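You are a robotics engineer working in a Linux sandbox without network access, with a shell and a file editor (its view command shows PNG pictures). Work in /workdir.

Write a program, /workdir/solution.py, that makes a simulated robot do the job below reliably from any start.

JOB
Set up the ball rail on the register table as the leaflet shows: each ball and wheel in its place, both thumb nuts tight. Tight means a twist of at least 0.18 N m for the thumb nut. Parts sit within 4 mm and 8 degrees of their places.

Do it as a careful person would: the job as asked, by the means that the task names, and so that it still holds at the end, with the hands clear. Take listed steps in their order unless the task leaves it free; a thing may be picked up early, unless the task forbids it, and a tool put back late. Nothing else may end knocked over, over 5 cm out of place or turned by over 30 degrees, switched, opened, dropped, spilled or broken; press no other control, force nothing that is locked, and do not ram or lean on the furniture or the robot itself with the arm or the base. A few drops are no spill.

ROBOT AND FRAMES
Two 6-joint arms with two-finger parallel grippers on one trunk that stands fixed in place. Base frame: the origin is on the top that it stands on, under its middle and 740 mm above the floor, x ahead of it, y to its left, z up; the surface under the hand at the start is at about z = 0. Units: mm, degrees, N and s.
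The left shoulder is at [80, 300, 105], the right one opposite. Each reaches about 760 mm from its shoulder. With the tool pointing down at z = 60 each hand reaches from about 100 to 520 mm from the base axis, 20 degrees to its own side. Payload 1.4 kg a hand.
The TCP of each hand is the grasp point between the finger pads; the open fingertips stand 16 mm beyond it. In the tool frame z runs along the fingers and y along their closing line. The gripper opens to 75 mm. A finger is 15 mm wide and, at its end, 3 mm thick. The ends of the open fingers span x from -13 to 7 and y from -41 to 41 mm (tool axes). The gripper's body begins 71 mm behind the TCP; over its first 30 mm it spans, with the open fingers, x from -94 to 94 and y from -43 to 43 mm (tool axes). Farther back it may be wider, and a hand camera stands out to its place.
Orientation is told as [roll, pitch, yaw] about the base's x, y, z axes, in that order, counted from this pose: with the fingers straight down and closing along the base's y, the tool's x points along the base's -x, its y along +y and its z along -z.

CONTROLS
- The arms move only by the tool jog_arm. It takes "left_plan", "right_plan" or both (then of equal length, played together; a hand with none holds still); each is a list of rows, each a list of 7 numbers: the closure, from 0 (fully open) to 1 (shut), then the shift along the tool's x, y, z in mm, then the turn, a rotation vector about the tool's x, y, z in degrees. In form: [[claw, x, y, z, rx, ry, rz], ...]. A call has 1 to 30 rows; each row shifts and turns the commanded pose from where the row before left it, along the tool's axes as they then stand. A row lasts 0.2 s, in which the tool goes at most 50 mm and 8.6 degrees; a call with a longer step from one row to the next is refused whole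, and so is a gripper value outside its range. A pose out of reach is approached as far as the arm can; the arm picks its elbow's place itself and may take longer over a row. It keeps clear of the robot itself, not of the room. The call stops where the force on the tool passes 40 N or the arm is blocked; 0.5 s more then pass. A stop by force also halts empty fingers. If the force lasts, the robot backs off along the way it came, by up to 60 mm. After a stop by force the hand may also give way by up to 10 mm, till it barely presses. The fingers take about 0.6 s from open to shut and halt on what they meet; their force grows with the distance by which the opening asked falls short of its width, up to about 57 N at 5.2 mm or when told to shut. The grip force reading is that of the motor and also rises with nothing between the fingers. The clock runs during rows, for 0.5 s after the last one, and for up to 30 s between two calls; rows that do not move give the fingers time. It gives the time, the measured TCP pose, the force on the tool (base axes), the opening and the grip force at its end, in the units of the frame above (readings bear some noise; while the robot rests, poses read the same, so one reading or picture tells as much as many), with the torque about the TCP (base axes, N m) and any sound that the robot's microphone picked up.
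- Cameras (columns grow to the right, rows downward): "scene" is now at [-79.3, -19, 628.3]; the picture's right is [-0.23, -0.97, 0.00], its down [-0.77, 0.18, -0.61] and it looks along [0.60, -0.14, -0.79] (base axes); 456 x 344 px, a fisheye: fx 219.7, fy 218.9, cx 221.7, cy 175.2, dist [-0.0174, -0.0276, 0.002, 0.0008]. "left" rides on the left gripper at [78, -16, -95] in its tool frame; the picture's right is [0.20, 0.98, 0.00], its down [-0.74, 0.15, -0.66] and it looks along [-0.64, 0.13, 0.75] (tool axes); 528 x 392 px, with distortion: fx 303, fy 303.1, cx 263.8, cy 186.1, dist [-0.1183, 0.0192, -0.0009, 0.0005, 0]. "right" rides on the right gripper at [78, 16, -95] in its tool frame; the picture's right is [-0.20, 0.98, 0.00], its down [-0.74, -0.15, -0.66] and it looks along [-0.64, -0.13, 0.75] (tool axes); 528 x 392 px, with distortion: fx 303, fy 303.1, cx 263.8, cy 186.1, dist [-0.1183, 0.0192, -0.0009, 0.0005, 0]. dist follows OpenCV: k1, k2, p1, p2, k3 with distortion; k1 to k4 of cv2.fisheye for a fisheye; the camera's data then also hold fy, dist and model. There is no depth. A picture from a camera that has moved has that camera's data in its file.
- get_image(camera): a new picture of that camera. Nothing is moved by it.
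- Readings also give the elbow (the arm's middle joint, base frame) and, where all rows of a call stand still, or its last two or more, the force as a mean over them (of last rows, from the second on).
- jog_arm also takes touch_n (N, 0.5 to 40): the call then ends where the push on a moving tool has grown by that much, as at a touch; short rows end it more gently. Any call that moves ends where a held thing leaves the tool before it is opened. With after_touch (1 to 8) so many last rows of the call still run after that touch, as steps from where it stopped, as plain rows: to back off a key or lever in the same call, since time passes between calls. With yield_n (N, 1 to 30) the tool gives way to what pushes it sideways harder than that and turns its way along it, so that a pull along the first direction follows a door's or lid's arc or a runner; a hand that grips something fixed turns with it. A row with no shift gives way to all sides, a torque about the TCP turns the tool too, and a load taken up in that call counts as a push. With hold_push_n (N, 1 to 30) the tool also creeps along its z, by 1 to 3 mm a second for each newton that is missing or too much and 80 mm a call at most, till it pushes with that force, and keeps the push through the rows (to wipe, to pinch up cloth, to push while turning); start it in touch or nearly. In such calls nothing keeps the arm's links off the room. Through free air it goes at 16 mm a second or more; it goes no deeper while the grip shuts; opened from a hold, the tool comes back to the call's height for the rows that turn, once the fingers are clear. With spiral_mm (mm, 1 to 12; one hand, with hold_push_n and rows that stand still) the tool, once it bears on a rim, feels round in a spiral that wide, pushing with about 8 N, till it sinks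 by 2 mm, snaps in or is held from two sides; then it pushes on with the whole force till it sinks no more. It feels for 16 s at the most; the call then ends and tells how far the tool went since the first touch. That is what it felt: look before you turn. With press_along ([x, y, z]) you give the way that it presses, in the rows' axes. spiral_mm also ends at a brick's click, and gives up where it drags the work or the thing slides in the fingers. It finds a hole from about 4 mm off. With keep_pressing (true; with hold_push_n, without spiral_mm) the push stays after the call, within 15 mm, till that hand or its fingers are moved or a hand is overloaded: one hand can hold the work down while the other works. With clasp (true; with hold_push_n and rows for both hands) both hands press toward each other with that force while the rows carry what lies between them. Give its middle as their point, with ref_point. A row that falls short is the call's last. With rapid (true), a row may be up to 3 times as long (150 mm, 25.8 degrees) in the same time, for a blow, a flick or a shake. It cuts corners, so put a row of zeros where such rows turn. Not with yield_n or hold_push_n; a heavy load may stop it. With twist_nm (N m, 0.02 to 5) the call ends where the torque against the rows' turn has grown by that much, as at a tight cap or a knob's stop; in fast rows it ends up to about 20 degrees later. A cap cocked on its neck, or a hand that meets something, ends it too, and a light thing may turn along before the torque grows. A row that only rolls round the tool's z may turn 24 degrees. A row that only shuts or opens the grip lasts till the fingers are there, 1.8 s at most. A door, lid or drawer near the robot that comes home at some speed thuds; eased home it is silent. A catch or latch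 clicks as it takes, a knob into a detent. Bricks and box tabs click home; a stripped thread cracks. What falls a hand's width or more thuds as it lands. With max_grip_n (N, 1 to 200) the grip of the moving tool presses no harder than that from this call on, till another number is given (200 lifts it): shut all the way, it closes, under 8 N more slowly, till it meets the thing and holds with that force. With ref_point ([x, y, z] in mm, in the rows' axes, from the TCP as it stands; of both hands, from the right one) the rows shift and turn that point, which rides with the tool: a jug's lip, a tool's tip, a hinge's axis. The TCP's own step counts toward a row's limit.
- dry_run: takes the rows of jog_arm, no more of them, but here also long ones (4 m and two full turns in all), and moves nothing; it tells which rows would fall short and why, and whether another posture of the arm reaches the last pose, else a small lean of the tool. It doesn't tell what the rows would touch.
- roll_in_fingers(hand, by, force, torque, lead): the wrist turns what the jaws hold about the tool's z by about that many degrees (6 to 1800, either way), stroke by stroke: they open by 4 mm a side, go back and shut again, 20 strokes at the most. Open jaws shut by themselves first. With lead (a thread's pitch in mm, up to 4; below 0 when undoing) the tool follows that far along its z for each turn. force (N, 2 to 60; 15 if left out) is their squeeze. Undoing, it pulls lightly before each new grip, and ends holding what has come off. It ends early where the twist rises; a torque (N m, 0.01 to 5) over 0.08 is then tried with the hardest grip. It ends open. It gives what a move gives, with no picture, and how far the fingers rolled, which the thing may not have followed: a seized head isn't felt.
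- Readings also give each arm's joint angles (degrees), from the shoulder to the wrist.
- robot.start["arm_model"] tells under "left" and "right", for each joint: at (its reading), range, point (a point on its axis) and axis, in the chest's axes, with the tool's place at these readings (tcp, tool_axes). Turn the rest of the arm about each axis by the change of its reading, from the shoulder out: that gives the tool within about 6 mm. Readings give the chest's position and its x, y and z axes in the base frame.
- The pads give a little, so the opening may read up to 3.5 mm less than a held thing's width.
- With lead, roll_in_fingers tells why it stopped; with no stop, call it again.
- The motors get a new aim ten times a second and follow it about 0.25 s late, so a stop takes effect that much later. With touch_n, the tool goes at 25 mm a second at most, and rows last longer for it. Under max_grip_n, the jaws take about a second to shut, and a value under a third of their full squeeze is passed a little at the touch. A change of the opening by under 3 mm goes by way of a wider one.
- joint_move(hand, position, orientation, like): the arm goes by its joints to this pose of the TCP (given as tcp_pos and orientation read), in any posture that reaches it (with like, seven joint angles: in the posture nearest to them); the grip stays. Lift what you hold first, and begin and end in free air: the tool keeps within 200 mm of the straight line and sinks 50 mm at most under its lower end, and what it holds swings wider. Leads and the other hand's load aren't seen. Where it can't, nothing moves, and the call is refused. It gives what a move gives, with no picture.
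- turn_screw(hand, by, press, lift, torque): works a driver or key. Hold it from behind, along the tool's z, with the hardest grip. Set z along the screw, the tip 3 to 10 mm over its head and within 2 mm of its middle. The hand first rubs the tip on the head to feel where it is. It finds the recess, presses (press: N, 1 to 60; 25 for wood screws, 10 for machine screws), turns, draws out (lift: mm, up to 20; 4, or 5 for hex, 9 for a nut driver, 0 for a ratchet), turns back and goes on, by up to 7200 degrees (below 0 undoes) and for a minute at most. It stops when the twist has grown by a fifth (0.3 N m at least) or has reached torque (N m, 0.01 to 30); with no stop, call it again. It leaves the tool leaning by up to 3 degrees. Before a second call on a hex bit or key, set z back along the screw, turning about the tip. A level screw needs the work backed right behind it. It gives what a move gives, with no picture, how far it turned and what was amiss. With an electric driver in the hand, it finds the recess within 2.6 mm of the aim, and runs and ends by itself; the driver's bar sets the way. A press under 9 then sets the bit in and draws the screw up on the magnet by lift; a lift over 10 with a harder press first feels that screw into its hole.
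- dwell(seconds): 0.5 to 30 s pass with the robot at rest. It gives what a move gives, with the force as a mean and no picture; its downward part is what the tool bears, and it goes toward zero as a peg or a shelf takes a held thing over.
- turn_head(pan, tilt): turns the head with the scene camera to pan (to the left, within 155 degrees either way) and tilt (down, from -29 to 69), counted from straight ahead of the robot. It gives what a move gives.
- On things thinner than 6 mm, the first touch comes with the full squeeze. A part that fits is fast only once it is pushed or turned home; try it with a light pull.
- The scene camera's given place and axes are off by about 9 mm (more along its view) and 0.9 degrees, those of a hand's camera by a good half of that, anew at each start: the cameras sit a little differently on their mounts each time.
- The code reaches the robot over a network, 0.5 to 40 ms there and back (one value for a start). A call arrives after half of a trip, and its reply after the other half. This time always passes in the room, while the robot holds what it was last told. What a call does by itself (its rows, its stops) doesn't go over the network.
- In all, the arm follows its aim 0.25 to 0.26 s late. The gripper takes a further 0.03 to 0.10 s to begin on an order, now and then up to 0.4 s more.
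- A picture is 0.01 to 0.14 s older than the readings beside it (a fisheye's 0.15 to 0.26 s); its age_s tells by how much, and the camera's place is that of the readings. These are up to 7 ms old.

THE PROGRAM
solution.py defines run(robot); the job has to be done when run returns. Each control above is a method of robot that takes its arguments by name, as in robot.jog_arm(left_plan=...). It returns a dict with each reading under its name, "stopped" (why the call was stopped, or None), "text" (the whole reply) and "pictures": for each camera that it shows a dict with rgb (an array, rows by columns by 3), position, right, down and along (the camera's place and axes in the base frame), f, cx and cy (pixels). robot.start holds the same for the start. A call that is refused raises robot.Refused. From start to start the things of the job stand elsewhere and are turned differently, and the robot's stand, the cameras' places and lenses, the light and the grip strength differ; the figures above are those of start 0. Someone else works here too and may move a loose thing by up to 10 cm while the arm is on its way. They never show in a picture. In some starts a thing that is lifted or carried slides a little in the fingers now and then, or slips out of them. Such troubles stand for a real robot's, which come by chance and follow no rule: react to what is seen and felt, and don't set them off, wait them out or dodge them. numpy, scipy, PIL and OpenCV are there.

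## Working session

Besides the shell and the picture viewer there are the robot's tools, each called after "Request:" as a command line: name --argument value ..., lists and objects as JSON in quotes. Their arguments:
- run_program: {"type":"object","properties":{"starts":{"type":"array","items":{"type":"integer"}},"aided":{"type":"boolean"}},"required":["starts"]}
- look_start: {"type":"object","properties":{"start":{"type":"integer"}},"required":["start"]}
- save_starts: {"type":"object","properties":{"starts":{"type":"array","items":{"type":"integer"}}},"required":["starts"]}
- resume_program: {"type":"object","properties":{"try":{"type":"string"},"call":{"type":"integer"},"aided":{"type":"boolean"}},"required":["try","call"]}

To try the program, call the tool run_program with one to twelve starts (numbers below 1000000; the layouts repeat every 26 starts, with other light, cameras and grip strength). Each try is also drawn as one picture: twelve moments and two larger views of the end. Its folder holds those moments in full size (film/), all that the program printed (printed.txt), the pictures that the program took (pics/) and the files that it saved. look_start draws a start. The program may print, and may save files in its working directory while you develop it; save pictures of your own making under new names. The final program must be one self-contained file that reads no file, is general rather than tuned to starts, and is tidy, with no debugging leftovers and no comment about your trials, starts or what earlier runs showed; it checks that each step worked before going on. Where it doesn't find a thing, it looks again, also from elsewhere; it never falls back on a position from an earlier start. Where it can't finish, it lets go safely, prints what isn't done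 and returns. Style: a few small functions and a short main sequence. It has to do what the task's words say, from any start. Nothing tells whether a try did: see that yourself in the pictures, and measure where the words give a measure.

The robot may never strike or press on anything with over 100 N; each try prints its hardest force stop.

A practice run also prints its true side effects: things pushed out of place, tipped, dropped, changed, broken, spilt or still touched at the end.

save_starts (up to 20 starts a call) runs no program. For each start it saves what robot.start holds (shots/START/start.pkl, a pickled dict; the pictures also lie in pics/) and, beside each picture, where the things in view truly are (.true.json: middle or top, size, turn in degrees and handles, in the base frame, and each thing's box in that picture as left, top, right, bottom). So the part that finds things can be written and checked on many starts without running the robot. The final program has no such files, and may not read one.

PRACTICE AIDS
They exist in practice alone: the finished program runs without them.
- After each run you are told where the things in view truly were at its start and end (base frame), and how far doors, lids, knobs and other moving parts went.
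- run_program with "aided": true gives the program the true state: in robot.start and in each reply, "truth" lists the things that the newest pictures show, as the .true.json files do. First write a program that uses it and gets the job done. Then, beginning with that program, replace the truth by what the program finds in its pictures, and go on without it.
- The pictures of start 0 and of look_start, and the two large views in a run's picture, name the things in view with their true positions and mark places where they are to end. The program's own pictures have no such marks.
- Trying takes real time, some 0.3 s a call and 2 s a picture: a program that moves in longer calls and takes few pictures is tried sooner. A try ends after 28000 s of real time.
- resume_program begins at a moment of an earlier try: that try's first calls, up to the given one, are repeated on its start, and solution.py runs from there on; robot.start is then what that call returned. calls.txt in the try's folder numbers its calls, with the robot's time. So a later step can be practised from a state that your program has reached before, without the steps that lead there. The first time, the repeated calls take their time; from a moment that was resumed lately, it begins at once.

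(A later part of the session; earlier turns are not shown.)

```bash
cd /workdir && cat src/d_arm.py
```

```text
# ---------------------------------------------------------------- arms

class Trouble(Exception):
    """A step that did not work."""


def pointing(yaw, lean=0.0):
    """The tool's axes with its camera looking along yaw and its fingers leaning that way."""
    return turn(yaw * Z) @ turn(-lean * Y) @ DOWN


def raised(T, dz):
    return frame(dz * Z) @ T


def heading(v):
    return np.degrees(np.arctan2(v[1], v[0]))


def apart(A, B):
    """The level distance between two frames."""
    return np.linalg.norm(A[:2, 3] - B[:2, 3])


class Arm:
    """One arm with its hand and camera. Poses are true ones, as far as the table's sightings tell."""

    def __init__(self, cell, side):
        self.cell, self.side, self.sign = cell, side, 1 if side == "left" else -1
        self.linkage = Linkage(cell.state["arm_model"][side], cell.state["chest position"])
        self.mount = inv(self.read) @ Picture(cell.state["pictures"][side]).pose
        self.home = frame((290, self.sign * 370, 115), pointing(0))
        self.claw, self.load, self.in_hand, self.origin = 0.0, None, None, None

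    def reading(self, name):
        return np.array(self.cell.state[f"{self.side}_{name}"])

    @property
    def width(self):
        return float(self.reading("width"))

    @property
    def angles(self):
        return self.reading("joint angles")[JOINTS]

    @property
    def read(self):
        R = Rotation.from_euler("xyz", self.reading("orientation"), degrees=True).as_matrix()
        return frame(self.reading("tcp_pos"), R @ DOWN)

    @property
    def pose(self):
        return shifted(self.read, self.linkage.error(self.angles)[0])

    def holding(self, T):
        """The tool's pose with its load at T."""
        return T @ inv(self.in_hand)

    def polar(self, T):
        """The level distance and the bearing of T from the arm's foot."""
        way = (T[:3, 3] - self.linkage.base)[:2]
        return np.linalg.norm(way), heading(way)

    def roll(self, T):
        """How far the camera at this pose of the tool is turned away from looking outward."""
        return (heading(-T[:, 0]) - self.polar(T)[1] + 180) % 360 - 180

    def as_read(self, goal):
        """What the readings are when the tool is truly at goal."""
        read = shifted(goal, -self.linkage.error(self.angles)[0])
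        return shifted(goal, -self.linkage.error(self.linkage.solve(read)[0])[0])

    def reaches(self, *goals):
        return all(self.linkage.solve(self.as_read(goal))[1] > 2 for goal in goals)

    def clears_body(self, *goals):
        """Whether the hand keeps clear of the robot at these poses, with some room to spare."""
        inward = frame(turn(self.polar(goals[-1])[1] * Z) @ (-8 * X))
        way = [self.read] + [self.as_read(T) for T in (self.outside(goals[0]), *[inward @ goal for goal in goals])]
        return not any("fall short" in key for key in self.cell.robot.dry_run(**{self.side + "_plan": self.rows(way)}))

    def outside(self, T):
        """T, moved away from the arm's foot if it is close to it."""
        radius, bearing = self.polar(T)
        return frame(turn(bearing * Z) @ (max(0, 190 - radius) * X)) @ T

    def round_foot(self, start, end):
        """The way from start to end that keeps away from the arm's foot."""
        start, end = self.outside(start), self.outside(end)
        if min(self.polar(frame(p))[0] for p in np.linspace(start[:3, 3], end[:3, 3], 9)) > 150:
            return [start, end]
        bearing, roll = np.mean([(self.polar(T)[1], self.roll(T)) for T in (start, end)], 0)
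        return [start, self.aloft(frame(self.linkage.base + turn(bearing * Z) @ (220, 0, 100), pointing(bearing + roll))), end]

    def leaning(self, T):
        """T, with the fingers leaning outward as far as it takes to reach it."""
        axis = turn(self.polar(T)[1] * Z) @ -Y
        for lean in range(0, 41, 4):
            if self.reaches(goal := shifted(T, np.r_[0, 0, 0, lean * axis])):
                return goal
        raise Trouble(f"the {self.side} arm cannot reach {np.round(T[:3, 3])}")

    def aloft(self, T):
        """T, raised till the hand and its load pass over all that stands on the bench."""
        points = np.vstack([hand_parts(30)[0], CAMERA] + ([apply(self.in_hand, self.load.box)] if self.load else []))
        return raised(T, max(0, self.cell.top + 10 - apply(T, points)[:, 2].min()))

    def rows(self, way):
        return [[self.claw, *map(float, step_of(inv(a) @ b))] for a, b in zip(way, way[1:])]

    def jog(self, way, **options):
        """Move through these poses, given as they read, one a row. Tells whether twist_nm stopped the move."""
        rows = self.rows([self.read, *way])
        for first in range(0, len(rows), 30):
            stopped = self.cell.call("jog_arm", **{self.side + "_plan": rows[first:first + 30]}, **options)["stopped"]
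            if stopped and "twist_nm" in options and "torque" in stopped:
                return True
            if stopped and not self.load and "left the tool" in stopped:
                break
            if stopped:
                raise Trouble(f"the {self.side} arm was {stopped}")
        return False

    def go(self, *goals, pace=None):
        """Move through the goals, starting and ending gently at each."""
        way, pace = [self.read], pace or (28 if self.load else 40)
        for goal in map(self.as_read, goals):
            start, leg = way[-1], offset(way[-1], goal)
            if abs(leg[5]) > 90 and abs(self.roll(shifted(start, leg / 2))) > 120:
                leg[3:] *= 1 - 360 / np.linalg.norm(leg[3:])
            shares = np.ones(int(max(np.linalg.norm(leg[:3]) / pace, np.linalg.norm(leg[3:]) / min(8, pace / 4)) + 0.95) + 1)
            shares[[0, -1]] = 0.5
            way += [shifted(start, share * leg) for share in np.cumsum(shares) / shares.sum()]
        self.jog(way[1:])

    def miss(self, goal):
        way = offset(self.pose, goal)
        return max(np.linalg.norm(way[:3]), 2 * np.linalg.norm(way[3:]))

    def settle(self, goal, within=1.5, tries=3):
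        """Creep up on a goal close by, without pressing on if something is in the way."""
        for _ in range(tries):
            before = self.miss(goal)
            if before <= within:
                return
            self.go(goal)
            if self.miss(goal) > max(2, 0.7 * before):
                return

    def move(self, goal, within=3, pace=None):
        self.go(goal, pace=pace)
        self.settle(goal, within)

    def rise(self, dz):
        """Go straight up; if the hand has been pressing on something, that takes more than one move."""
        goal = self.leaning(raised(self.pose, dz))
        for _ in range(4):
            if goal[2, 3] - self.pose[2, 3] > 5:
                self.go(goal, pace=16)

    def confirm(self, goal):
        if self.miss(goal) > 6:
            raise Trouble(f"the {self.side} hand does not get to {np.round(goal[:3, 3])}")

    def travel(self, goal, *then):
        """Go to goal over the top of all that stands on the bench."""
        start, end = self.aloft(self.pose), self.aloft(goal)
        way = [self.pose]
        for T in (start, *self.round_foot(start, end), end):
            if np.linalg.norm(T[:3, 3] - way[-1][:3, 3]) > 4 and np.linalg.norm(T[:3, 3] - goal[:3, 3]) > 4:
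                way.append(self.leaning(T))
        self.go(*way[1:], goal, *then)

    def park(self):
        if self.miss(self.home) > 15:
            self.travel(self.home)

    def open(self, width=75):
        self.claw, self.load = 1 - width / 75, None
        self.jog([self.read] * 3, max_grip_n=200)

    def grip(self, kind):
        self.claw = 1.0
        self.jog([self.read] * 5, max_grip_n=kind.squeeze)
        if abs(self.width - kind.width + 0.5) > 3:
            raise Trouble(f"the fingers missed the {kind.name}")

    def picture(self, data, width):
        """A picture of the hand's camera in the tool's frame, less what the hand hides."""
        pic = Picture(data)
        pic.pose = self.mount
        for part in hand_parts(width):
            pic.hide(part)
        return pic

    def look(self, at_load=True):
        """A picture whose pose is checked against the table if that shows. It also updates the load's place."""
        pic = self.picture(self.cell.call("get_image", camera=self.side)["pictures"][self.side], self.width)
        if self.load and at_load:
            found = measure_held(pic, self.load, self.in_hand)
            if found.share < 0.25 or abs(self.width - self.load.width) > 4:
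                raise Trouble(f"the {self.load.name} is not where it was in the fingers")
            self.in_hand = found.pose
        if self.load:
            pic.hide(apply(self.in_hand, self.load.box))
        pic.pose = self.pose @ self.mount
        self.cell.hide_robot(pic, [arm for arm in self.cell.arms if arm is not self])
        if len(seen_edges(pic, self.cell.anchor, np.eye(4))[0]) > 90:
            self.linkage.sight(pic, self.angles, self.read, self.mount, self.cell.anchor, 0)
        return pic

    def look_at(self, T):
        """A picture of the place T, with the open hand well above it."""
        radius, bearing = self.polar(T)
        bearing = np.clip(bearing, -85, 85)
        yaw = bearing - self.sign * (90 if radius < 170 else 0)
        self.cell.make_way(self)
        self.claw = 0.0
        self.travel(frame(self.linkage.base + turn(bearing * Z) @ (np.clip(radius - 20, 180, 320), 0, 100), pointing(yaw)))
        return self.look()

    def calibrate(self, views):
        """Learn the camera's mount from the fingers and the arm's errors from the table, seen from these poses."""
        shots, self.linkage.sightings = [], []
        for view in views:
            self.travel(self.leaning(view))
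            shots.append((self.cell.call("get_image", camera=self.side)["pictures"][self.side], self.angles, self.read))
        pic = Picture({**shots[0][0], "rgb": np.mean([shot[0]["rgb"] for shot in shots], 0)})
        pic.pose = self.mount
        fits = [fit(pic, finger_outline(75), frame(nearer * unit(self.mount[:3, 3])), [5, 5, 5, 0.4, 0.4, 0.4], 44)
                for nearer in range(-30, 31, 6)]
        fingers = max(fits, key=lambda found: found.share)
        if fingers.share < 0.7:
            raise Trouble(f"the {self.side} camera does not show its fingers clearly")
        self.mount = inv(fingers.pose) @ self.mount
        for pixels in (64, 16):
            for data, angles, read in shots:
                self.linkage.sightings = [sighting for sighting in self.linkage.sightings if sighting[0] is not angles]
                self.linkage.sight(self.picture(data, 75), angles, read, self.mount, self.cell.anchor, pixels)
        if len(self.linkage.sightings) < len(views) - 1:
            raise Trouble(f"the {self.side} camera does not find the register table")


class Cell:
    """The robot, the table and what has been put on it."""

    def __init__(self, robot):
        self.robot, self.state = robot, dict(robot.start)
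        self.arms = [Arm(self, "left"), Arm(self, "right")]
        self.table = self.anchor = self.view = None
        self.top, self.filled, self.troubled = STUD_TOP, [], False

    def call(self, name, **arguments):
        reply = getattr(self.robot, name)(**arguments)
        self.state.update(reply)
        return reply

    def hide_robot(self, pic, arms):
        """Leave the robot's trunk and feet and these arms out of the picture."""
        pic.hide(corners((-55, -55, 0), (55, 55, 60)))
        for arm in self.arms:
            pic.hide(arm.linkage.base + corners((-40, -105, 0), (40, 105, 5)))
        for arm in arms:
            tool, joints, _ = arm.linkage.chain(arm.angles)
            for a, b in zip([arm.linkage.base, *joints[1:]], joints[1:]):
                pic.hide(np.vstack([end + corners([-25] * 3, [25] * 3) for end in (a, b)]), 1)
            pic.hide(apply(tool, corners((-40, -70, -140), (30, 70, 16))), 1)

    def overview(self):
        """A new picture of the head's camera."""
        self.view = Picture(self.call("get_image", camera="scene")["pictures"]["scene"])
        self.hide_robot(self.view, self.arms)
        return self.view

    def seat(self, y, z, yaw=90):
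        """A frame on the line of the studs."""
        return self.table @ frame((0, y, z), turn(yaw * Z))

    def arm_for(self, T, liked=None):
        """The liked arm if T is well within its reach, else the nearer one."""
        return liked if liked and liked.polar(T)[0] < 480 else min(self.arms, key=lambda arm: arm.polar(T)[0])

    def make_way(self, arm):
        for other in self.arms:
            if other is not arm:
                other.park()
```

```bash
cd /workdir && cat src/e_steps.py
```

```text
# ---------------------------------------------------------------- finding things

def on_table(cell, points, rim=0):
    x, y, _ = np.moveaxis(apply(inv(cell.table), points), -1, 0)
    return (abs(x + 5) < 52 + rim) & (abs(y) < 207 + rim)


def candidates(cell, pic, kind, count, near=None):
    """The likeliest places of such a thing in the picture, other than in its seat; of like ones, the left first."""
    found = []
    for score, T in spots(pic, kind, np.arange(-90, 90, 3) if kind in BARS else [heading(cell.table[:, 1])], cell.table):
        x, y, _ = apply(inv(cell.table), T[:3, 3])
        score = min(score, 0.7) + np.clip(y, 0, 250) / 2500
        score -= 0.3 * on_table(cell, T[:3, 3]) + max(0, cell.arm_for(T).polar(T)[0] - 400) / 300
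        if -320 < x < 340 and abs(y) < 470 and not any(apart(T, seat) < 16 for seat in cell.filled):
            found.append((score - (0 if near is None else apart(T, near) / 500), T))
    return [T for _, T in sorted(found, key=lambda spot: -spot[0])[:count]]


def grounded(cell, pic, kind, T):
    """T, slid along the line of sight to the height of what the thing lies on."""
    height = kind.rest
    if kind in BALLS:
        uv = pic.project(circle(T[:3, 3] - 7 * Z, 15)[0])
        u, v = np.round(uv[pic.shows(uv)]).astype(int).T
        height = kind.rest if pic.shade("wood")[v, u].sum() > 0.3 * len(u) else 11
    if on_table(cell, T[:3, 3]):
        height = TABLE_TOP + (11 if kind in BALLS else kind.rest)
    sight = T[:3, 3] - pic.pose[:3, 3]
    return frame(sight * (height - T[2, 3]) / sight[2]) @ T


def convincing(pic, kind, found, share):
    """Whether the fit is that good and lies on the thing's colour."""
    return found.share > share and (kind in BARS + BALLS or coloured(pic, kind, found.pose) > 0.4)


def examine(arm, kind, guess):
    """Look at a place; gives the picture and the pose of such a thing in it, if there is one."""
    pic = arm.look_at(guess)
    for T in candidates(arm.cell, pic, kind, 3, guess):
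        found = measure(pic, kind, grounded(arm.cell, pic, kind, T), 30 if kind in BARS else 12)
        if convincing(pic, kind, found, kind.sure):
            return pic, found.pose
    return pic, None


def track(cell, kind, guess, liked):
    """Follow a guess till such a thing shows right before a hand: that arm, its picture and the thing's pose."""
    for _ in range(3):
        arm = cell.arm_for(guess, liked)
        pic, T = examine(arm, kind, guess)
        if T is None:
            break
        if apart(T, guess) < 45 and cell.arm_for(T, arm) is arm:
            return arm, pic, T
        guess = T
    return None


def glimpses(cell):
    """Pictures of the bench from ever other places, each with how many of its candidates are worth a look."""
    yield cell.view, 1
    cell.make_way(None)
    yield cell.overview(), 3
    for bearing in (-20, 20, 55, 85):
        for arm in cell.arms:
            for radius in (200, 340) if bearing < 80 else (200,):
                yield arm.look_at(frame(arm.linkage.base + turn(-arm.sign * bearing * Z) @ (radius * X))), 1
    cell.make_way(None)
    yield cell.overview(), 5


def find(cell, kind, liked=None):
    """The arm that has found a thing of this kind, its picture, and the thing's pose."""
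    for view, count in glimpses(cell):
        for guess in candidates(cell, view, kind, count):
            found = track(cell, kind, guess, liked)
            view.hide(apply(guess, kind.box), 1)
            if found:
                return found
    raise Trouble(f"no {kind.name} is to be seen")


def holes(kind):
    return [STUD_SPAN * X, -STUD_SPAN * X] if kind in BARS else [0 * X]


def in_place(pic, kind, seat):
    """Whether the picture shows such a thing in the seat."""
    found = measure(pic, kind, seat, 8, (0.5, 0.5, 4, 1, 1, 0.1) if kind is NUT else None)
    miss = np.linalg.norm(apply(found.pose, holes(kind)) - apply(seat, holes(kind)), axis=1).max()
    return convincing(pic, kind, found, 0.4) and miss < (7 if kind in BARS + BALLS else 3.5)


# ---------------------------------------------------------------- picking up and setting down

def heights(cell, pic):
    """How high things may stand on each cell of the bench's grid; large ones behind the table rise like the leaflet."""
    ground = np.dstack([np.ones(BENCH.shape[:2]), np.zeros(BENCH.shape[:2])])
    for view in (cell.view, pic):
        layers, shown = from_above(view, np.dstack([view.shade("bench"), view.shade("wood")]), 15)
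        ground[shown] = layers[shown]
    x = apply(inv(cell.table), BENCH)[..., 0]
    taken = cv2.morphologyEx(np.uint8(ground.sum(-1) < 0.4), cv2.MORPH_OPEN, np.ones((4, 4)))
    large = cv2.morphologyEx(cv2.morphologyEx(taken, cv2.MORPH_CLOSE, np.ones((7, 7))) * (x > 110), cv2.MORPH_OPEN, np.ones((41, 41)))
    height = np.where(taken, 16 + 1.5 * CELL * cv2.distanceTransform(taken, cv2.DIST_L2, 3), 8 * ground[..., 1])
    height = np.maximum(height, 2.2 * CELL * np.cumsum(cv2.dilate(large, np.ones((15, 11))), 0))
    height = np.where(on_table(cell, BENCH, 8), np.where(abs(x) < 20, 40, np.where(x > 35, 18, 12)), height)
    return cv2.dilate(np.float32(height), np.ones((3, 3)))


def crowding(height, tool, *widths):
    """How deep the hand at this pose would reach into things, opened to these widths."""
    points = np.vstack([(part[:, None] + np.linspace(0, 1, 8)[:, None, None, None] * (part - part[:, None])).reshape(-1, 3)
                        for width in widths for part in hand_parts(width)] + [CAMERA])
    points = apply(tool, points)
    i, j = np.clip(np.round((points - BENCH[0, 0])[:, :2] / CELL).astype(int), 0, np.array(height.shape) - 1).T
    return np.max(height[i, j] + 4 - points[:, 2], initial=0)


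def grip_pose(kind, T, R):
    return frame(apply(T, kind.hold[0] * Z), R) @ frame(-kind.hold[1] * Z)


def grips(arm, kind, T):
    """The tool's axes with which the thing can be gripped, each with how little it is liked."""
    radius, bearing = arm.polar(T)
    leans, rolls = (-20, -30) if radius < 125 else (0, 10, 20, 30, -15, -30), range(-90, 91, 15)
    if kind in BARS + WHEELS:
        return [(abs(lean), T[:3, :3] @ pointing(0, lean)) for lean in leans]
    if kind is NUT:
        return [(abs(lean) + abs(roll) / 30, pointing(bearing + roll, lean)) for roll in rolls for lean in leans]
    return [(abs(lean) / 2 + abs(roll) / 30, pointing(bearing, lean) @ turn(roll * Z)) for roll in rolls for lean in leans]


def choose_grip(arm, pic, kind, T, goals):
    """The tool's pose for the best grip that the arm reaches, and with which it brings the thing to the goals."""
    pic.hide(apply(T, kind.box), 5)
    arm.cell.view.hide(apply(T, kind.box), 2)
    height = heights(arm.cell, pic)
    tools = [(dislike, grip_pose(kind, T, R)) for dislike, R in grips(arm, kind, T)]
    if kind in BARS + WHEELS:
        height[height < 60] = -10
    for _, tool in sorted(tools, key=lambda grip: grip[0] + 5 * crowding(height, grip[1], kind.width, kind.width + 14)):
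        hover, later = tool @ frame(-35 * Z), [goal @ inv(T) @ tool for goal in goals]
        if arm.reaches(tool, hover, raised(tool, 52 if kind in BARS else 24), *later) and arm.clears_body(hover, tool):
            return tool
    raise Trouble(f"the {arm.side} hand cannot grip the {kind.name}")


def draw_out(arm):
    """Draw a bar whose end lies at the arm's foot away from it, as it cannot be lifted there."""
    x, y, _ = (apply(arm.read @ arm.in_hand, arm.load.box) - arm.linkage.base).T
    if np.any((x < 45) & (abs(y) < 115)):
        way = frame((60 - x.min()) * X)
        arm.origin = way @ arm.origin
        arm.go(raised(arm.pose, 7), way @ raised(arm.pose, 7), pace=5)


def pick(arm, pic, kind, T, goals=(), beyond=0):
    """Pick up the thing at T, as seen in that picture; a bar may be gripped beyond its middle."""
    if abs(arm.roll(T @ frame(R=DOWN))) > 90:
        T = T @ frame(R=turn(180 * Z))
    tool = choose_grip(arm, pic, kind, T @ frame(beyond * X), goals)
    if kind not in BARS + WHEELS:
        T = frame(T[:3, 3], turn((heading(tool[:, 1]) - 90) * Z))
    arm.claw = 1 - kind.width / 75
    arm.travel(tool @ frame(-35 * Z))
    arm.open(kind.width + 14)
    found = measure(arm.look(), kind, T, 10)
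    if found.share < 0.4 or apart(found.pose, T) > 10:
        raise Trouble(f"the {kind.name} has been moved")
    tool = found.pose @ inv(T) @ tool
    arm.move(tool @ frame(-20 * Z), 2, pace=14)
    arm.move(tool, 1.5, pace=10)
    arm.confirm(tool)
    arm.grip(kind)
    arm.load, arm.origin, arm.in_hand = kind, found.pose, inv(arm.pose) @ found.pose
    arm.in_hand[1, 3] = 0
    if kind in BARS:
        draw_out(arm)
    arm.rise(24)


def fetch(cell, kind):
    """Find such a thing and pick it up; gives the arm that holds it."""
    arm, pic, T = find(cell, kind)
    pick(arm, pic, kind, T)
    return arm


def beside_table(arm, T):
    """Where a bar stands that is being turned beside the table, on its way from or to T."""
    x, share = (15, 0.65) if on_table(arm.cell, T[:3, 3], 20) else (45, 1)
    return frame(apply(arm.cell.table, (x, arm.sign * 355, BAR_PASS)), turn(share * heading(T[:, 0]) * Z))


def carry(arm, goal):
    """Bring the load above the goal. A bar is turned beside the table, where there is room for it."""
    cell, here = arm.cell, arm.pose @ arm.in_hand
    if arm.load not in BARS:
        return arm.travel(arm.leaning(arm.aloft(arm.holding(goal))))
    start, end = (frame([*T[:2, 3], BAR_PASS if on_table(cell, T[:3, 3], 20) else 52], turn(heading(T[:, 0]) * Z)) for T in (here, goal))
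    arm.move(arm.holding(start), 5, pace=20)
    if apart(start, end) > 30:
        for T in (beside_table(arm, start), beside_table(arm, end), end):
            arm.look()
            arm.go(arm.holding(T))


def let_go(arm):
    """Open the fingers a little and draw them back."""
    arm.open(min(75, arm.width + 11))
    arm.move(arm.leaning(arm.pose @ frame(-35 * Z)), 6, pace=25)


def lack(arm, seat):
    """How high the load is above its seat."""
    return apply(inv(seat) @ arm.pose @ arm.in_hand, holes(arm.load))[:, 2].max()


def set_down(arm, T):
    carry(arm, T)
    arm.look()
    if arm.load in WHEELS:
        return lower(arm, T, STAND_TOP)
    arm.move(arm.holding(raised(T, 15)), 2, pace=14)
    if (arm.pose @ arm.in_hand)[2, 3] < T[2, 3] + 21:
        arm.go(arm.holding(raised(T, -2)), pace=5)
    let_go(arm)


def pass_on(holder, spot, arm):
    """Set the load down at the spot and find it there for that arm; gives the picture and its pose."""
    kind = holder.load
    set_down(holder, spot)
    found = track(arm.cell, kind, spot, arm)
    if not found or found[0] is not arm:
        raise Trouble(f"the {kind.name} is not where it was set down")
    return found[1:]


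def wiggle(arm):
    """Circle a little and come back to the middle."""
    sizes = np.r_[np.linspace(1, 3, 15), 1.5, 0]
    arm.jog([shifted(arm.read, size * np.array([np.cos(k), np.sin(k), 0, 0, 0, np.sin(0.6 * k) / 3])) for k, size in enumerate(sizes)])


def pass_rim(arm, seat, rim):
    """Lower the load past an edge that it meets rim above its seat; if it catches, gives where it came down."""
    over = raised(seat, rim + 4)
    arm.move(arm.holding(over), 2, pace=12)
    arm.look(at_load=arm.load not in WHEELS)
    arm.settle(arm.holding(over), 1.0, 4)
    arm.confirm(arm.holding(over))
    arm.go(arm.holding(raised(over, -min(14, rim + 7))), pace=4)
    landed = arm.pose @ arm.in_hand
    if lack(arm, seat) > rim - 2.5:
        wiggle(arm)
    if arm.load not in WHEELS:
        arm.look()
    return landed if lack(arm, seat) > rim - 2.5 else None


def thread_in(arm, seat, rims):
    """Get the load past these edges; where it catches, lift it, see if it has slid, or else try a little to the side."""
    play, k = 2 if arm.load in WHEELS else 1.2, np.arange(40)[:, None]
    aims = [frame(shift) @ seat for shift in 0.45 * play * np.sqrt(k) * turn(137.5 * k * Z)[:, :, 0]]
    for _ in range(len(aims)):
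        before = arm.in_hand
        landed = next((T for rim in rims if (T := pass_rim(arm, aims[0], rim)) is not None), None)
        if landed is None:
            return
        arm.rise(rims[0] + 14 - lack(arm, seat))
        if arm.load in WHEELS:
            arm.look()
        if np.linalg.norm(offset(before, arm.in_hand)[:3]) < 3:
            aims = [aim for aim in aims if min(apart(aim, T) for T in (aims[0], landed)) > play]
        if not aims:
            break
    raise Trouble(f"the {arm.load.name} does not go into its place")


def lower(arm, seat, *rims):
    """Lower the load into its seat and let go of it."""
    thread_in(arm, seat, rims)
    for _ in range(2):
        arm.go(raised(arm.pose, -lack(arm, seat) - 2), pace=5)
        if lack(arm, seat) < 7:
            return let_go(arm)
    raise Trouble(f"the {arm.load.name} does not go all the way down")


def aim_round(arm, seat):
    """Choose the most upright lean, along the rail, at which the tool brings a ball or a wheel to the seat."""
    for lean in range(0, 41, 5):
        arm.in_hand[:3, :3] = (seat[:3, :3] @ pointing(0, lean)).T @ seat[:3, :3]
        if arm.reaches(arm.holding(seat), arm.holding(raised(seat, 34 if arm.load in WHEELS else 20))):
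            return
    raise Trouble(f"the {arm.side} hand cannot bring the {arm.load.name} to its place")


def free_spot(cell, pic):
    """A place on the bench in front of the table with room around it, which both hands reach."""
    height = heights(cell, pic)
    places = [cell.table @ frame((x, y, 0)) for x in (-105, -130) for y in (10, -10, 30, -35, 55)]
    return min(places, key=lambda T: np.sum(height[np.linalg.norm(BENCH - T[:3, 3], axis=-1) < 42] > 10))


def facing(arm, T):
    """T, turned so that the hand that holds a nut reaches it, looking outward if it can."""
    for roll in (0, 45, -45, 90, -90):
        seat = frame(T[:3, 3], turn((arm.polar(T)[1] + roll) * Z))
        if arm.reaches(arm.holding(seat), arm.holding(raised(seat, 40))):
            return seat
    raise Trouble(f"the {arm.side} hand cannot bring the thumb nut to {np.round(T[:3, 3])}")


# ---------------------------------------------------------------- the steps

def find_table(cell):
    """Find the table from the head, and tie both hands' readings to it."""
    for pan, tilt in ((0, 62), (-25, 52), (25, 52)):
        cell.call("turn_head", pan=pan, tilt=tilt)
        if found := spots(cell.overview(), TABLE, np.arange(60, 121, 2)):
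            break
    else:
        raise Trouble("the register table is not to be seen")
    cell.table = found[0][1] @ frame((0, -5, 0), turn(-90 * Z))
    cell.anchor = placed(cell.table, TABLE.outline)
    views = [((-45, 150, 115), 0), ((-35, 70, 90), 45), ((0, 0, 85), 90), ((-10, 160, 95), 80)]
    for arm in cell.arms:
        arm.calibrate([cell.table @ frame((x, arm.sign * y, z), pointing(-arm.sign * yaw)) for (x, y, z), yaw in views])
        arm.park()
    cell.overview()


def inward(arm, seat):
    """The seat, turned end for end if need be, so that the hand that reaches it looks toward the other arm."""
    return seat @ frame(R=turn((90 + arm.sign * 90) * Z))


def put_bar(cell, kind, seats):
    """A bar whose middle is too near the arm's foot to be gripped is first moved outward."""
    arm, pic, T = find(cell, kind)
    radius = arm.polar(arm.as_read(grip_pose(kind, T, pointing(0))))[0]
    if radius < 183:
        pick(arm, pic, kind, T, beyond=203 - radius)
        pic, T = pass_on(arm, frame(20 * X) @ arm.origin, arm)
    seat = inward(arm, seats[0])
    pick(arm, pic, kind, T, [raised(seat, BAR_PASS + 5 - seat[2, 3])])
    carry(arm, seat)
    lower(arm, seat, STUD_TOP - seat[2, 3])
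    return arm, seat


def put_ball(cell, kind, seats):
    arm = fetch(cell, kind)
    seat = raised(inward(arm, min(seats, key=lambda seat: arm.polar(seat)[0])), 10)
    aim_round(arm, seat)
    arm.travel(frame(cell.table[:3, :3] @ (-45, 0, 18)) @ arm.holding(seat), arm.holding(raised(seat, 18)))
    arm.look()
    arm.move(arm.holding(raised(seat, 10)), 2, pace=10)
    arm.move(arm.holding(seat), 2.5, pace=8)
    arm.confirm(arm.holding(seat))
    let_go(arm)
    return arm, seat


def put_nut(cell, kind, seats):
    arm = cell.arm_for(seats[0])
    holder, pic, T = find(cell, kind, arm)
    pick(holder, pic, kind, T)
    if holder is not arm:
        pic, T = pass_on(holder, facing(holder, free_spot(cell, pic)), arm)
        pick(arm, pic, kind, T)
    seat = facing(arm, seats[0])
    carry(arm, seat)
    lower(arm, seat, STUD_TOP - THREAD_TOP)
    return arm, seat


def put_wheel(cell, kind, seats):
    arm = fetch(cell, kind)
    seat = inward(arm, seats[0])
    aim_round(arm, seat)
    carry(arm, seat)
    arm.look()
    lower(arm, seat, 28.5, 9.5)
    return arm, seat


def place(cell, put, kind, seats):
    """Put a thing of this kind into each of the seats, and see that it sits there."""
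    def empty():
        return [seat for seat in seats if not any(np.allclose(seat, other) for other in cell.filled)]

    def check(arm, spot):
        pic = arm.look_at(spot)
        cell.filled += [seat for seat in empty() if in_place(pic, kind, seat)]

    for seat in empty() if cell.troubled else ():
        check(cell.arm_for(seat), seat)
    while count := len(empty()):
        check(*put(cell, kind, empty()))
        if len(empty()) == count:
            raise Trouble(f"the {kind.name} is not in its place")


def lay_bar(cell, kind, height):
    seat = cell.seat(0, height)
    place(cell, put_bar, kind, [seat])
    cell.filled.pop()
    parts = [placed(cell.table, table_outline(False)), placed(cell.seat(0, RAIL_SEAT), rail_outline(kind is KEEPER))]
    cell.anchor = np.concatenate(parts + ([placed(seat, KEEPER.outline)] if kind is KEEPER else []))


def drop_balls(cell, kind, pockets):
    place(cell, put_ball, kind, [cell.seat((4 - pocket) * POCKET_PITCH, TABLE_TOP + 11) for pocket in pockets])


def start_nut(cell, side):
    place(cell, put_nut, NUT, [cell.seat(side * STUD_SPAN, THREAD_TOP)])
    cell.top = THREAD_TOP + 26


def set_wheel(cell, kind, side):
    place(cell, put_wheel, kind, [cell.seat(side * FORK_SPAN, TABLE_TOP + 22)])


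def around_nut(arm, seat, rolls):
    """The tool's poses, as they read, with the fingers around the nut on that seat."""
    bearing = arm.polar(seat)[1]
    return [arm.as_read(grip_pose(NUT, raised(seat, 2), pointing(bearing + roll))) for roll in rolls]


def cinch(arm, friction):
    """Turn on in small steps; tells whether the twist has reached 0.38 N m beyond the wrist's friction."""
    while arm.roll(arm.pose) > -115:
        arm.jog([arm.read @ frame(R=turn(4 * Z))])
        if arm.reading("moment")[2] > friction + 0.38:
            return True
    return False


def tighten_nut(cell, side):
    """Screw the nut down stroke by stroke till it is tight."""
    seat = cell.seat(side * STUD_SPAN, NUT_SEAT)
    arm = cell.arm_for(seat)
    start = grip_pose(NUT, raised(seat, 3), pointing(arm.polar(seat)[1] + 112))
    cell.make_way(arm)
    arm.travel(raised(start, 25))
    arm.look()
    arm.open(46)
    arm.move(start, 1.5, pace=10)
    frictions = [0.08]
    for _ in range(18):
        arm.grip(NUT)
        if not arm.jog(around_nut(arm, seat, np.linspace(104, -88, 25)), twist_nm=0.17):
            frictions.append(arm.reading("moment")[2])
        elif cinch(arm, max(0.05, np.median(frictions))):
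            let_go(arm)
            if not in_place(arm.look_at(seat), NUT, seat):
                raise Trouble("the thumb nut has stuck above the keeper bar")
            return
        arm.open(46)
        roll = arm.roll(arm.pose)
        arm.jog(around_nut(arm, seat, np.linspace(roll, 112, int((112 - roll) / 20) + 2)), rapid=True)
        arm.settle(start, 2)
    raise Trouble("the thumb nut does not get tight")
```

```bash
cd /workdir && cat src/f_main.py; cat hooks.py; cat build.sh
```

```text
# ---------------------------------------------------------------- the job

STEPS = [("find the register table", find_table),
         ("ball rail on the studs", lay_bar, RAIL, RAIL_SEAT),
         ("steel balls in pockets 1 and 2", drop_balls, STEEL_BALL, (1, 2)),
         ("glass balls in pockets 3 and 4", drop_balls, GLASS_BALL, (3, 4)),
         ("plastic balls in pockets 5 to 7", drop_balls, PLASTIC_BALL, (5, 6, 7)),
         ("keeper bar on the studs", lay_bar, KEEPER, KEEPER_SEAT),
         ("left thumb nut on its stud", start_nut, 1),
         ("left thumb nut tight", tighten_nut, 1),
         ("right thumb nut on its stud", start_nut, -1),
         ("right thumb nut tight", tighten_nut, -1),
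         ("rubber wheel in the left fork", set_wheel, RUBBER_WHEEL, 1),
         ("brush wheel in the right fork", set_wheel, BRUSH_WHEEL, -1)]


def clear_hands(cell):
    """Put back what the hands still hold, and park them."""
    for arm in sorted(cell.arms, key=lambda arm: -arm.miss(arm.home)):
        if arm.load and arm.width > arm.load.width - 5:
            arm.rise(np.clip(arm.aloft(arm.pose)[2, 3] - arm.pose[2, 3], 0, 25))
            set_down(arm, arm.origin)
        elif arm.width < 70:
            let_go(arm)
        arm.open()
        arm.park()


def attempt(cell, step, *arguments):
    """Do a step, starting it afresh with free hands if it goes wrong; tells whether it got done."""
    cell.troubled = False
    for _ in range(6):
        try:
            if cell.troubled:
                clear_hands(cell)
                cell.overview()
            step(cell, *arguments)
            return True
        except (Trouble, cell.robot.Refused) as trouble:
            print("Trouble:", trouble)
            cell.troubled = True
    return False


def run(robot):
    cell = Cell(robot)
    to_do = list(STEPS)
    while to_do and attempt(cell, *to_do[0][1:]):
        to_do.pop(0)
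    attempt(cell, clear_hands)
    print("Not done: " + "; ".join(step[0] for step in to_do) if to_do else "The ball rail is set up.")


# ================================================================ development hooks
import pickle, time, sys, traceback
np.set_printoptions(suppress=True, precision=2, linewidth=220)
N = [0]; LOG = []; T0 = time.time()
import builtins
def print(*a, file=None):
    if file is not None: return builtins.print(*a, file=file)
    with open('log.txt', 'a') as f: builtins.print(*a, file=f)
    if str(a[0]).startswith(('Trouble', 'Not done', 'The ball', 'FAILED')): builtins.print(f'[{N[0]}]', *a)
class Counted:
    def __init__(self, robot): self.robot, self.start, self.Refused = robot, robot.start, robot.Refused
    def __getattr__(self, name):
        def call(**a):
            N[0] += 1
            r = getattr(self.robot, name)(**a)
            for l in r['text'].split('\n'):
                if name != 'dry_run' and any(w in l for w in ('reach', 'stop', 'sound', 'heard', 'click', 'thud', 'roll', 'felt', 'sank', 'left the')) and not l.startswith(('stopped: None', 'stops so far')): print(f'   [{N[0]}] !', l[:400])
            return r
        return call
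_init = Cell.__init__
def init(self, robot): _init(self, Counted(robot))
Cell.__init__ = init
def checkpoint(cell, name):
    robot, cell.robot = cell.robot, None
    state = {k: v for k, v in cell.state.items() if k != 'pictures'}
    pickle.dump(dict(n=N[0], state=state, view=cell.view.__dict__, cell={k: v for k, v in cell.__dict__.items() if k not in ('arms', 'state', 'robot', 'view')and not isinstance(v,Kind)},
                     arms=[{**{k: v for k, v in a.__dict__.items() if k not in ('cell', 'linkage', 'load')}, 'load': a.load and a.load.name, 'sightings': a.linkage.sightings} for a in cell.arms]), open(f'cp_{name}.pkl', 'wb'))
    cell.robot = robot; print(f'#### checkpoint {name} call {N[0]} t={cell.state["time"]} real={time.time()-T0:.0f}')
def restore(robot, path):
    d = pickle.load(open(path, 'rb')); cell = Cell.__new__(Cell); cell.robot = Counted(robot); cell.view = Picture.__new__(Picture); cell.view.__dict__.update(d['view']); cell.state = {**d['state'], **robot.start}; cell.__dict__.update(d['cell']); cell.arms = []; N[0] = d['n']
    kinds = {k.name: k for k in globals().values() if isinstance(k, Kind)}
    for a in d['arms']:
        arm = Arm.__new__(Arm); arm.cell = cell; arm.linkage = Linkage(cell.state['arm_model'][a['side']], cell.state['chest position'])
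        arm.linkage.sightings = a.pop('sightings'); arm.__dict__.update(a); arm.load = kinds.get(a['load']); cell.arms.append(arm)
    return cell
_fit = fit
def fit(pic, outline, T, spread, pixels=0, degrees=0):
    r = _fit(pic, outline, T, spread, pixels, degrees)
    who = sys._getframe(1).f_code.co_name; who = sys._getframe(2).f_code.co_name + '_' + sys._getframe(1).f_locals['kind'].tone.split()[0] if who == 'measure' else who
    if who in ('<listcomp>', 'measure_held'): return r
    return report(pic, outline, T, r, who)
def report(pic, outline, T, r, who):
    print(f'   [{N[0]}] fit {who} n={len(outline)} share {r.share:.2f} step', step_of(inv(T) @ r.pose))
    im = (255 * (np.clip(pic.rgb, 0, 255) / 255) ** .75).astype(np.uint8)[..., ::-1].copy()
    im[pic.hidden > 0] = im[pic.hidden > 0] * 0.8 + np.array([30, 0, 0])
    im = cv2.resize(im, None, fx=1.5, fy=1.5, interpolation=cv2.INTER_CUBIC)
    p, uv, n, c, w = seen_edges(pic, outline, r.pose)
    if len(p):
        off, cl = find_edges(pic, uv, n, c, 2)
        for q, a, b in zip(uv, off, cl): cv2.circle(im, tuple(int(v) for v in np.round(((q + .5) * 1.5 - .5) * 8)), 7, (0, 255, 0) if abs(a) < 1 and b > .4 else (0, 0, 255), -1, cv2.LINE_AA, 3)
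    LOG.append(0); cv2.imwrite(f'f{N[0]:03d}_{len(LOG):03d}_{who}.jpg', im if pic.fisheye else im[::-1, ::-1])
    return r

_look = Arm.look
LOOKS = []
def look(self, *a, **k):
    try:
        pic = None; pic = _look(self, *a, **k); return pic
    finally:
        d = self.cell.state['pictures'][self.side]
        LOOKS.append(dict(n=N[0], side=self.side, data={**d, 'rgb': cv2.imencode('.png', d['rgb'])[1]}, pose=None if pic is None else pic.pose, mount=self.mount, tool=self.pose, width=float(self.reading('width')),
                          load=self.load and self.load.name, in_hand=self.in_hand, table=self.cell.table, who=sys._getframe(1).f_code.co_name))
        pickle.dump(LOOKS[-1], open(f'look{N[0]:03d}.pkl', 'wb'))
Arm.look = look

_fit_ball = fit_ball
def fit_ball(pic, kind, T, spread):
    r = _fit_ball(pic, kind, T, spread); who = sys._getframe(2).f_code.co_name + '_' + kind.tone
    print(f'   [{N[0]}] ball {who} share {r.share:.2f} step', (inv(T) @ r.pose)[:3, 3])
    im = (255 * (np.clip(pic.rgb, 0, 255) / 255) ** .75).astype(np.uint8)[..., ::-1].copy()
    im = cv2.resize(im, None, fx=1.5, fy=1.5, interpolation=cv2.INTER_CUBIC)
    for q in pic.project(circle(r.pose[:3, 3], 11, unit(r.pose[:3, 3] - pic.pose[:3, 3]))[0]): cv2.circle(im, tuple(int(v) for v in np.round(((q + .5) * 1.5 - .5) * 8)), 7, (0, 255, 255), -1, cv2.LINE_AA, 3)
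    LOG.append(0); cv2.imwrite(f'f{N[0]:03d}_{len(LOG):03d}_{who}.jpg', im[::-1, ::-1])
    return r
_go = Arm.go
def go(self, *goals, **a):
    try: _go(self, *goals, **a)
    finally:
        with open('moves.txt', 'a') as f:
            print(f'[{N[0]}] {self.side[0]} {sys._getframe(1).f_code.co_name}<{sys._getframe(2).f_code.co_name} goal', goals[-1][:3, 3].round(1), rotvec(goals[-1][:3, :3] @ DOWN).round(0), 'miss', offset(self.pose, goals[-1]).round(1), 'F', self.reading('ft_force'), 'w', self.reading('width'), file=f)
Arm.go = go

def traced(name, show):
    f = globals()[name]
    def g(*a, **k):
        r = f(*a, **k); print(f'   [{N[0]}] {name}', show(r, *a, **k)); return r
    globals()[name] = g
traced('choose_grip', lambda r, arm, pic, kind, T, goals: (arm.side, kind.name, T[:3, 3], 'lean %.0f roll %.0f' % (np.degrees(np.arccos(min(1, -r[2, 2]))), arm.roll(r))))
traced('in_place', lambda r, pic, kind, seat: (kind.name, bool(r)))
traced('wiggle', lambda r, arm: (arm.load.name, (arm.pose @ arm.in_hand)[:3, 3]))
traced('lower', lambda r, arm, seat, *rims: '')
traced('lack', lambda r, arm, seat: (round(float(r), 1), offset(seat, arm.pose @ arm.in_hand).round(1)))
traced('cinch', lambda r, arm, friction: (r, friction, arm.reading('moment')))
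_attempt = attempt
def attempt(cell, step, *a):
    r = _attempt(cell, step, *a); cell.done = getattr(cell, 'done', 0) + 1
    checkpoint(cell, str(cell.done)); return r
def resume(robot, path, done, until=99):
    cell = restore(robot, path); cell.done = done
    for step in STEPS[done:until]:
        if not attempt(cell, *step[1:]): print('FAILED', step[0]); break
    attempt(cell, clear_hands)

_held = measure_held
def measure_held(pic, kind, T):
    r = _held(pic, kind, T)
    if kind not in BALLS: report(pic, kind.outline, T, r, 'held_' + kind.tone.split()[0])
    return r
#!/bin/bash
# build.sh [experiment.py]: solution.py = src (+ hooks + experiment)
cd /workdir
if [ -z "$1" ]; then cat src/*.py > solution.py; else cat src/*.py hooks.py $1 > solution.py; fi
python3 -m py_compile solution.py
```

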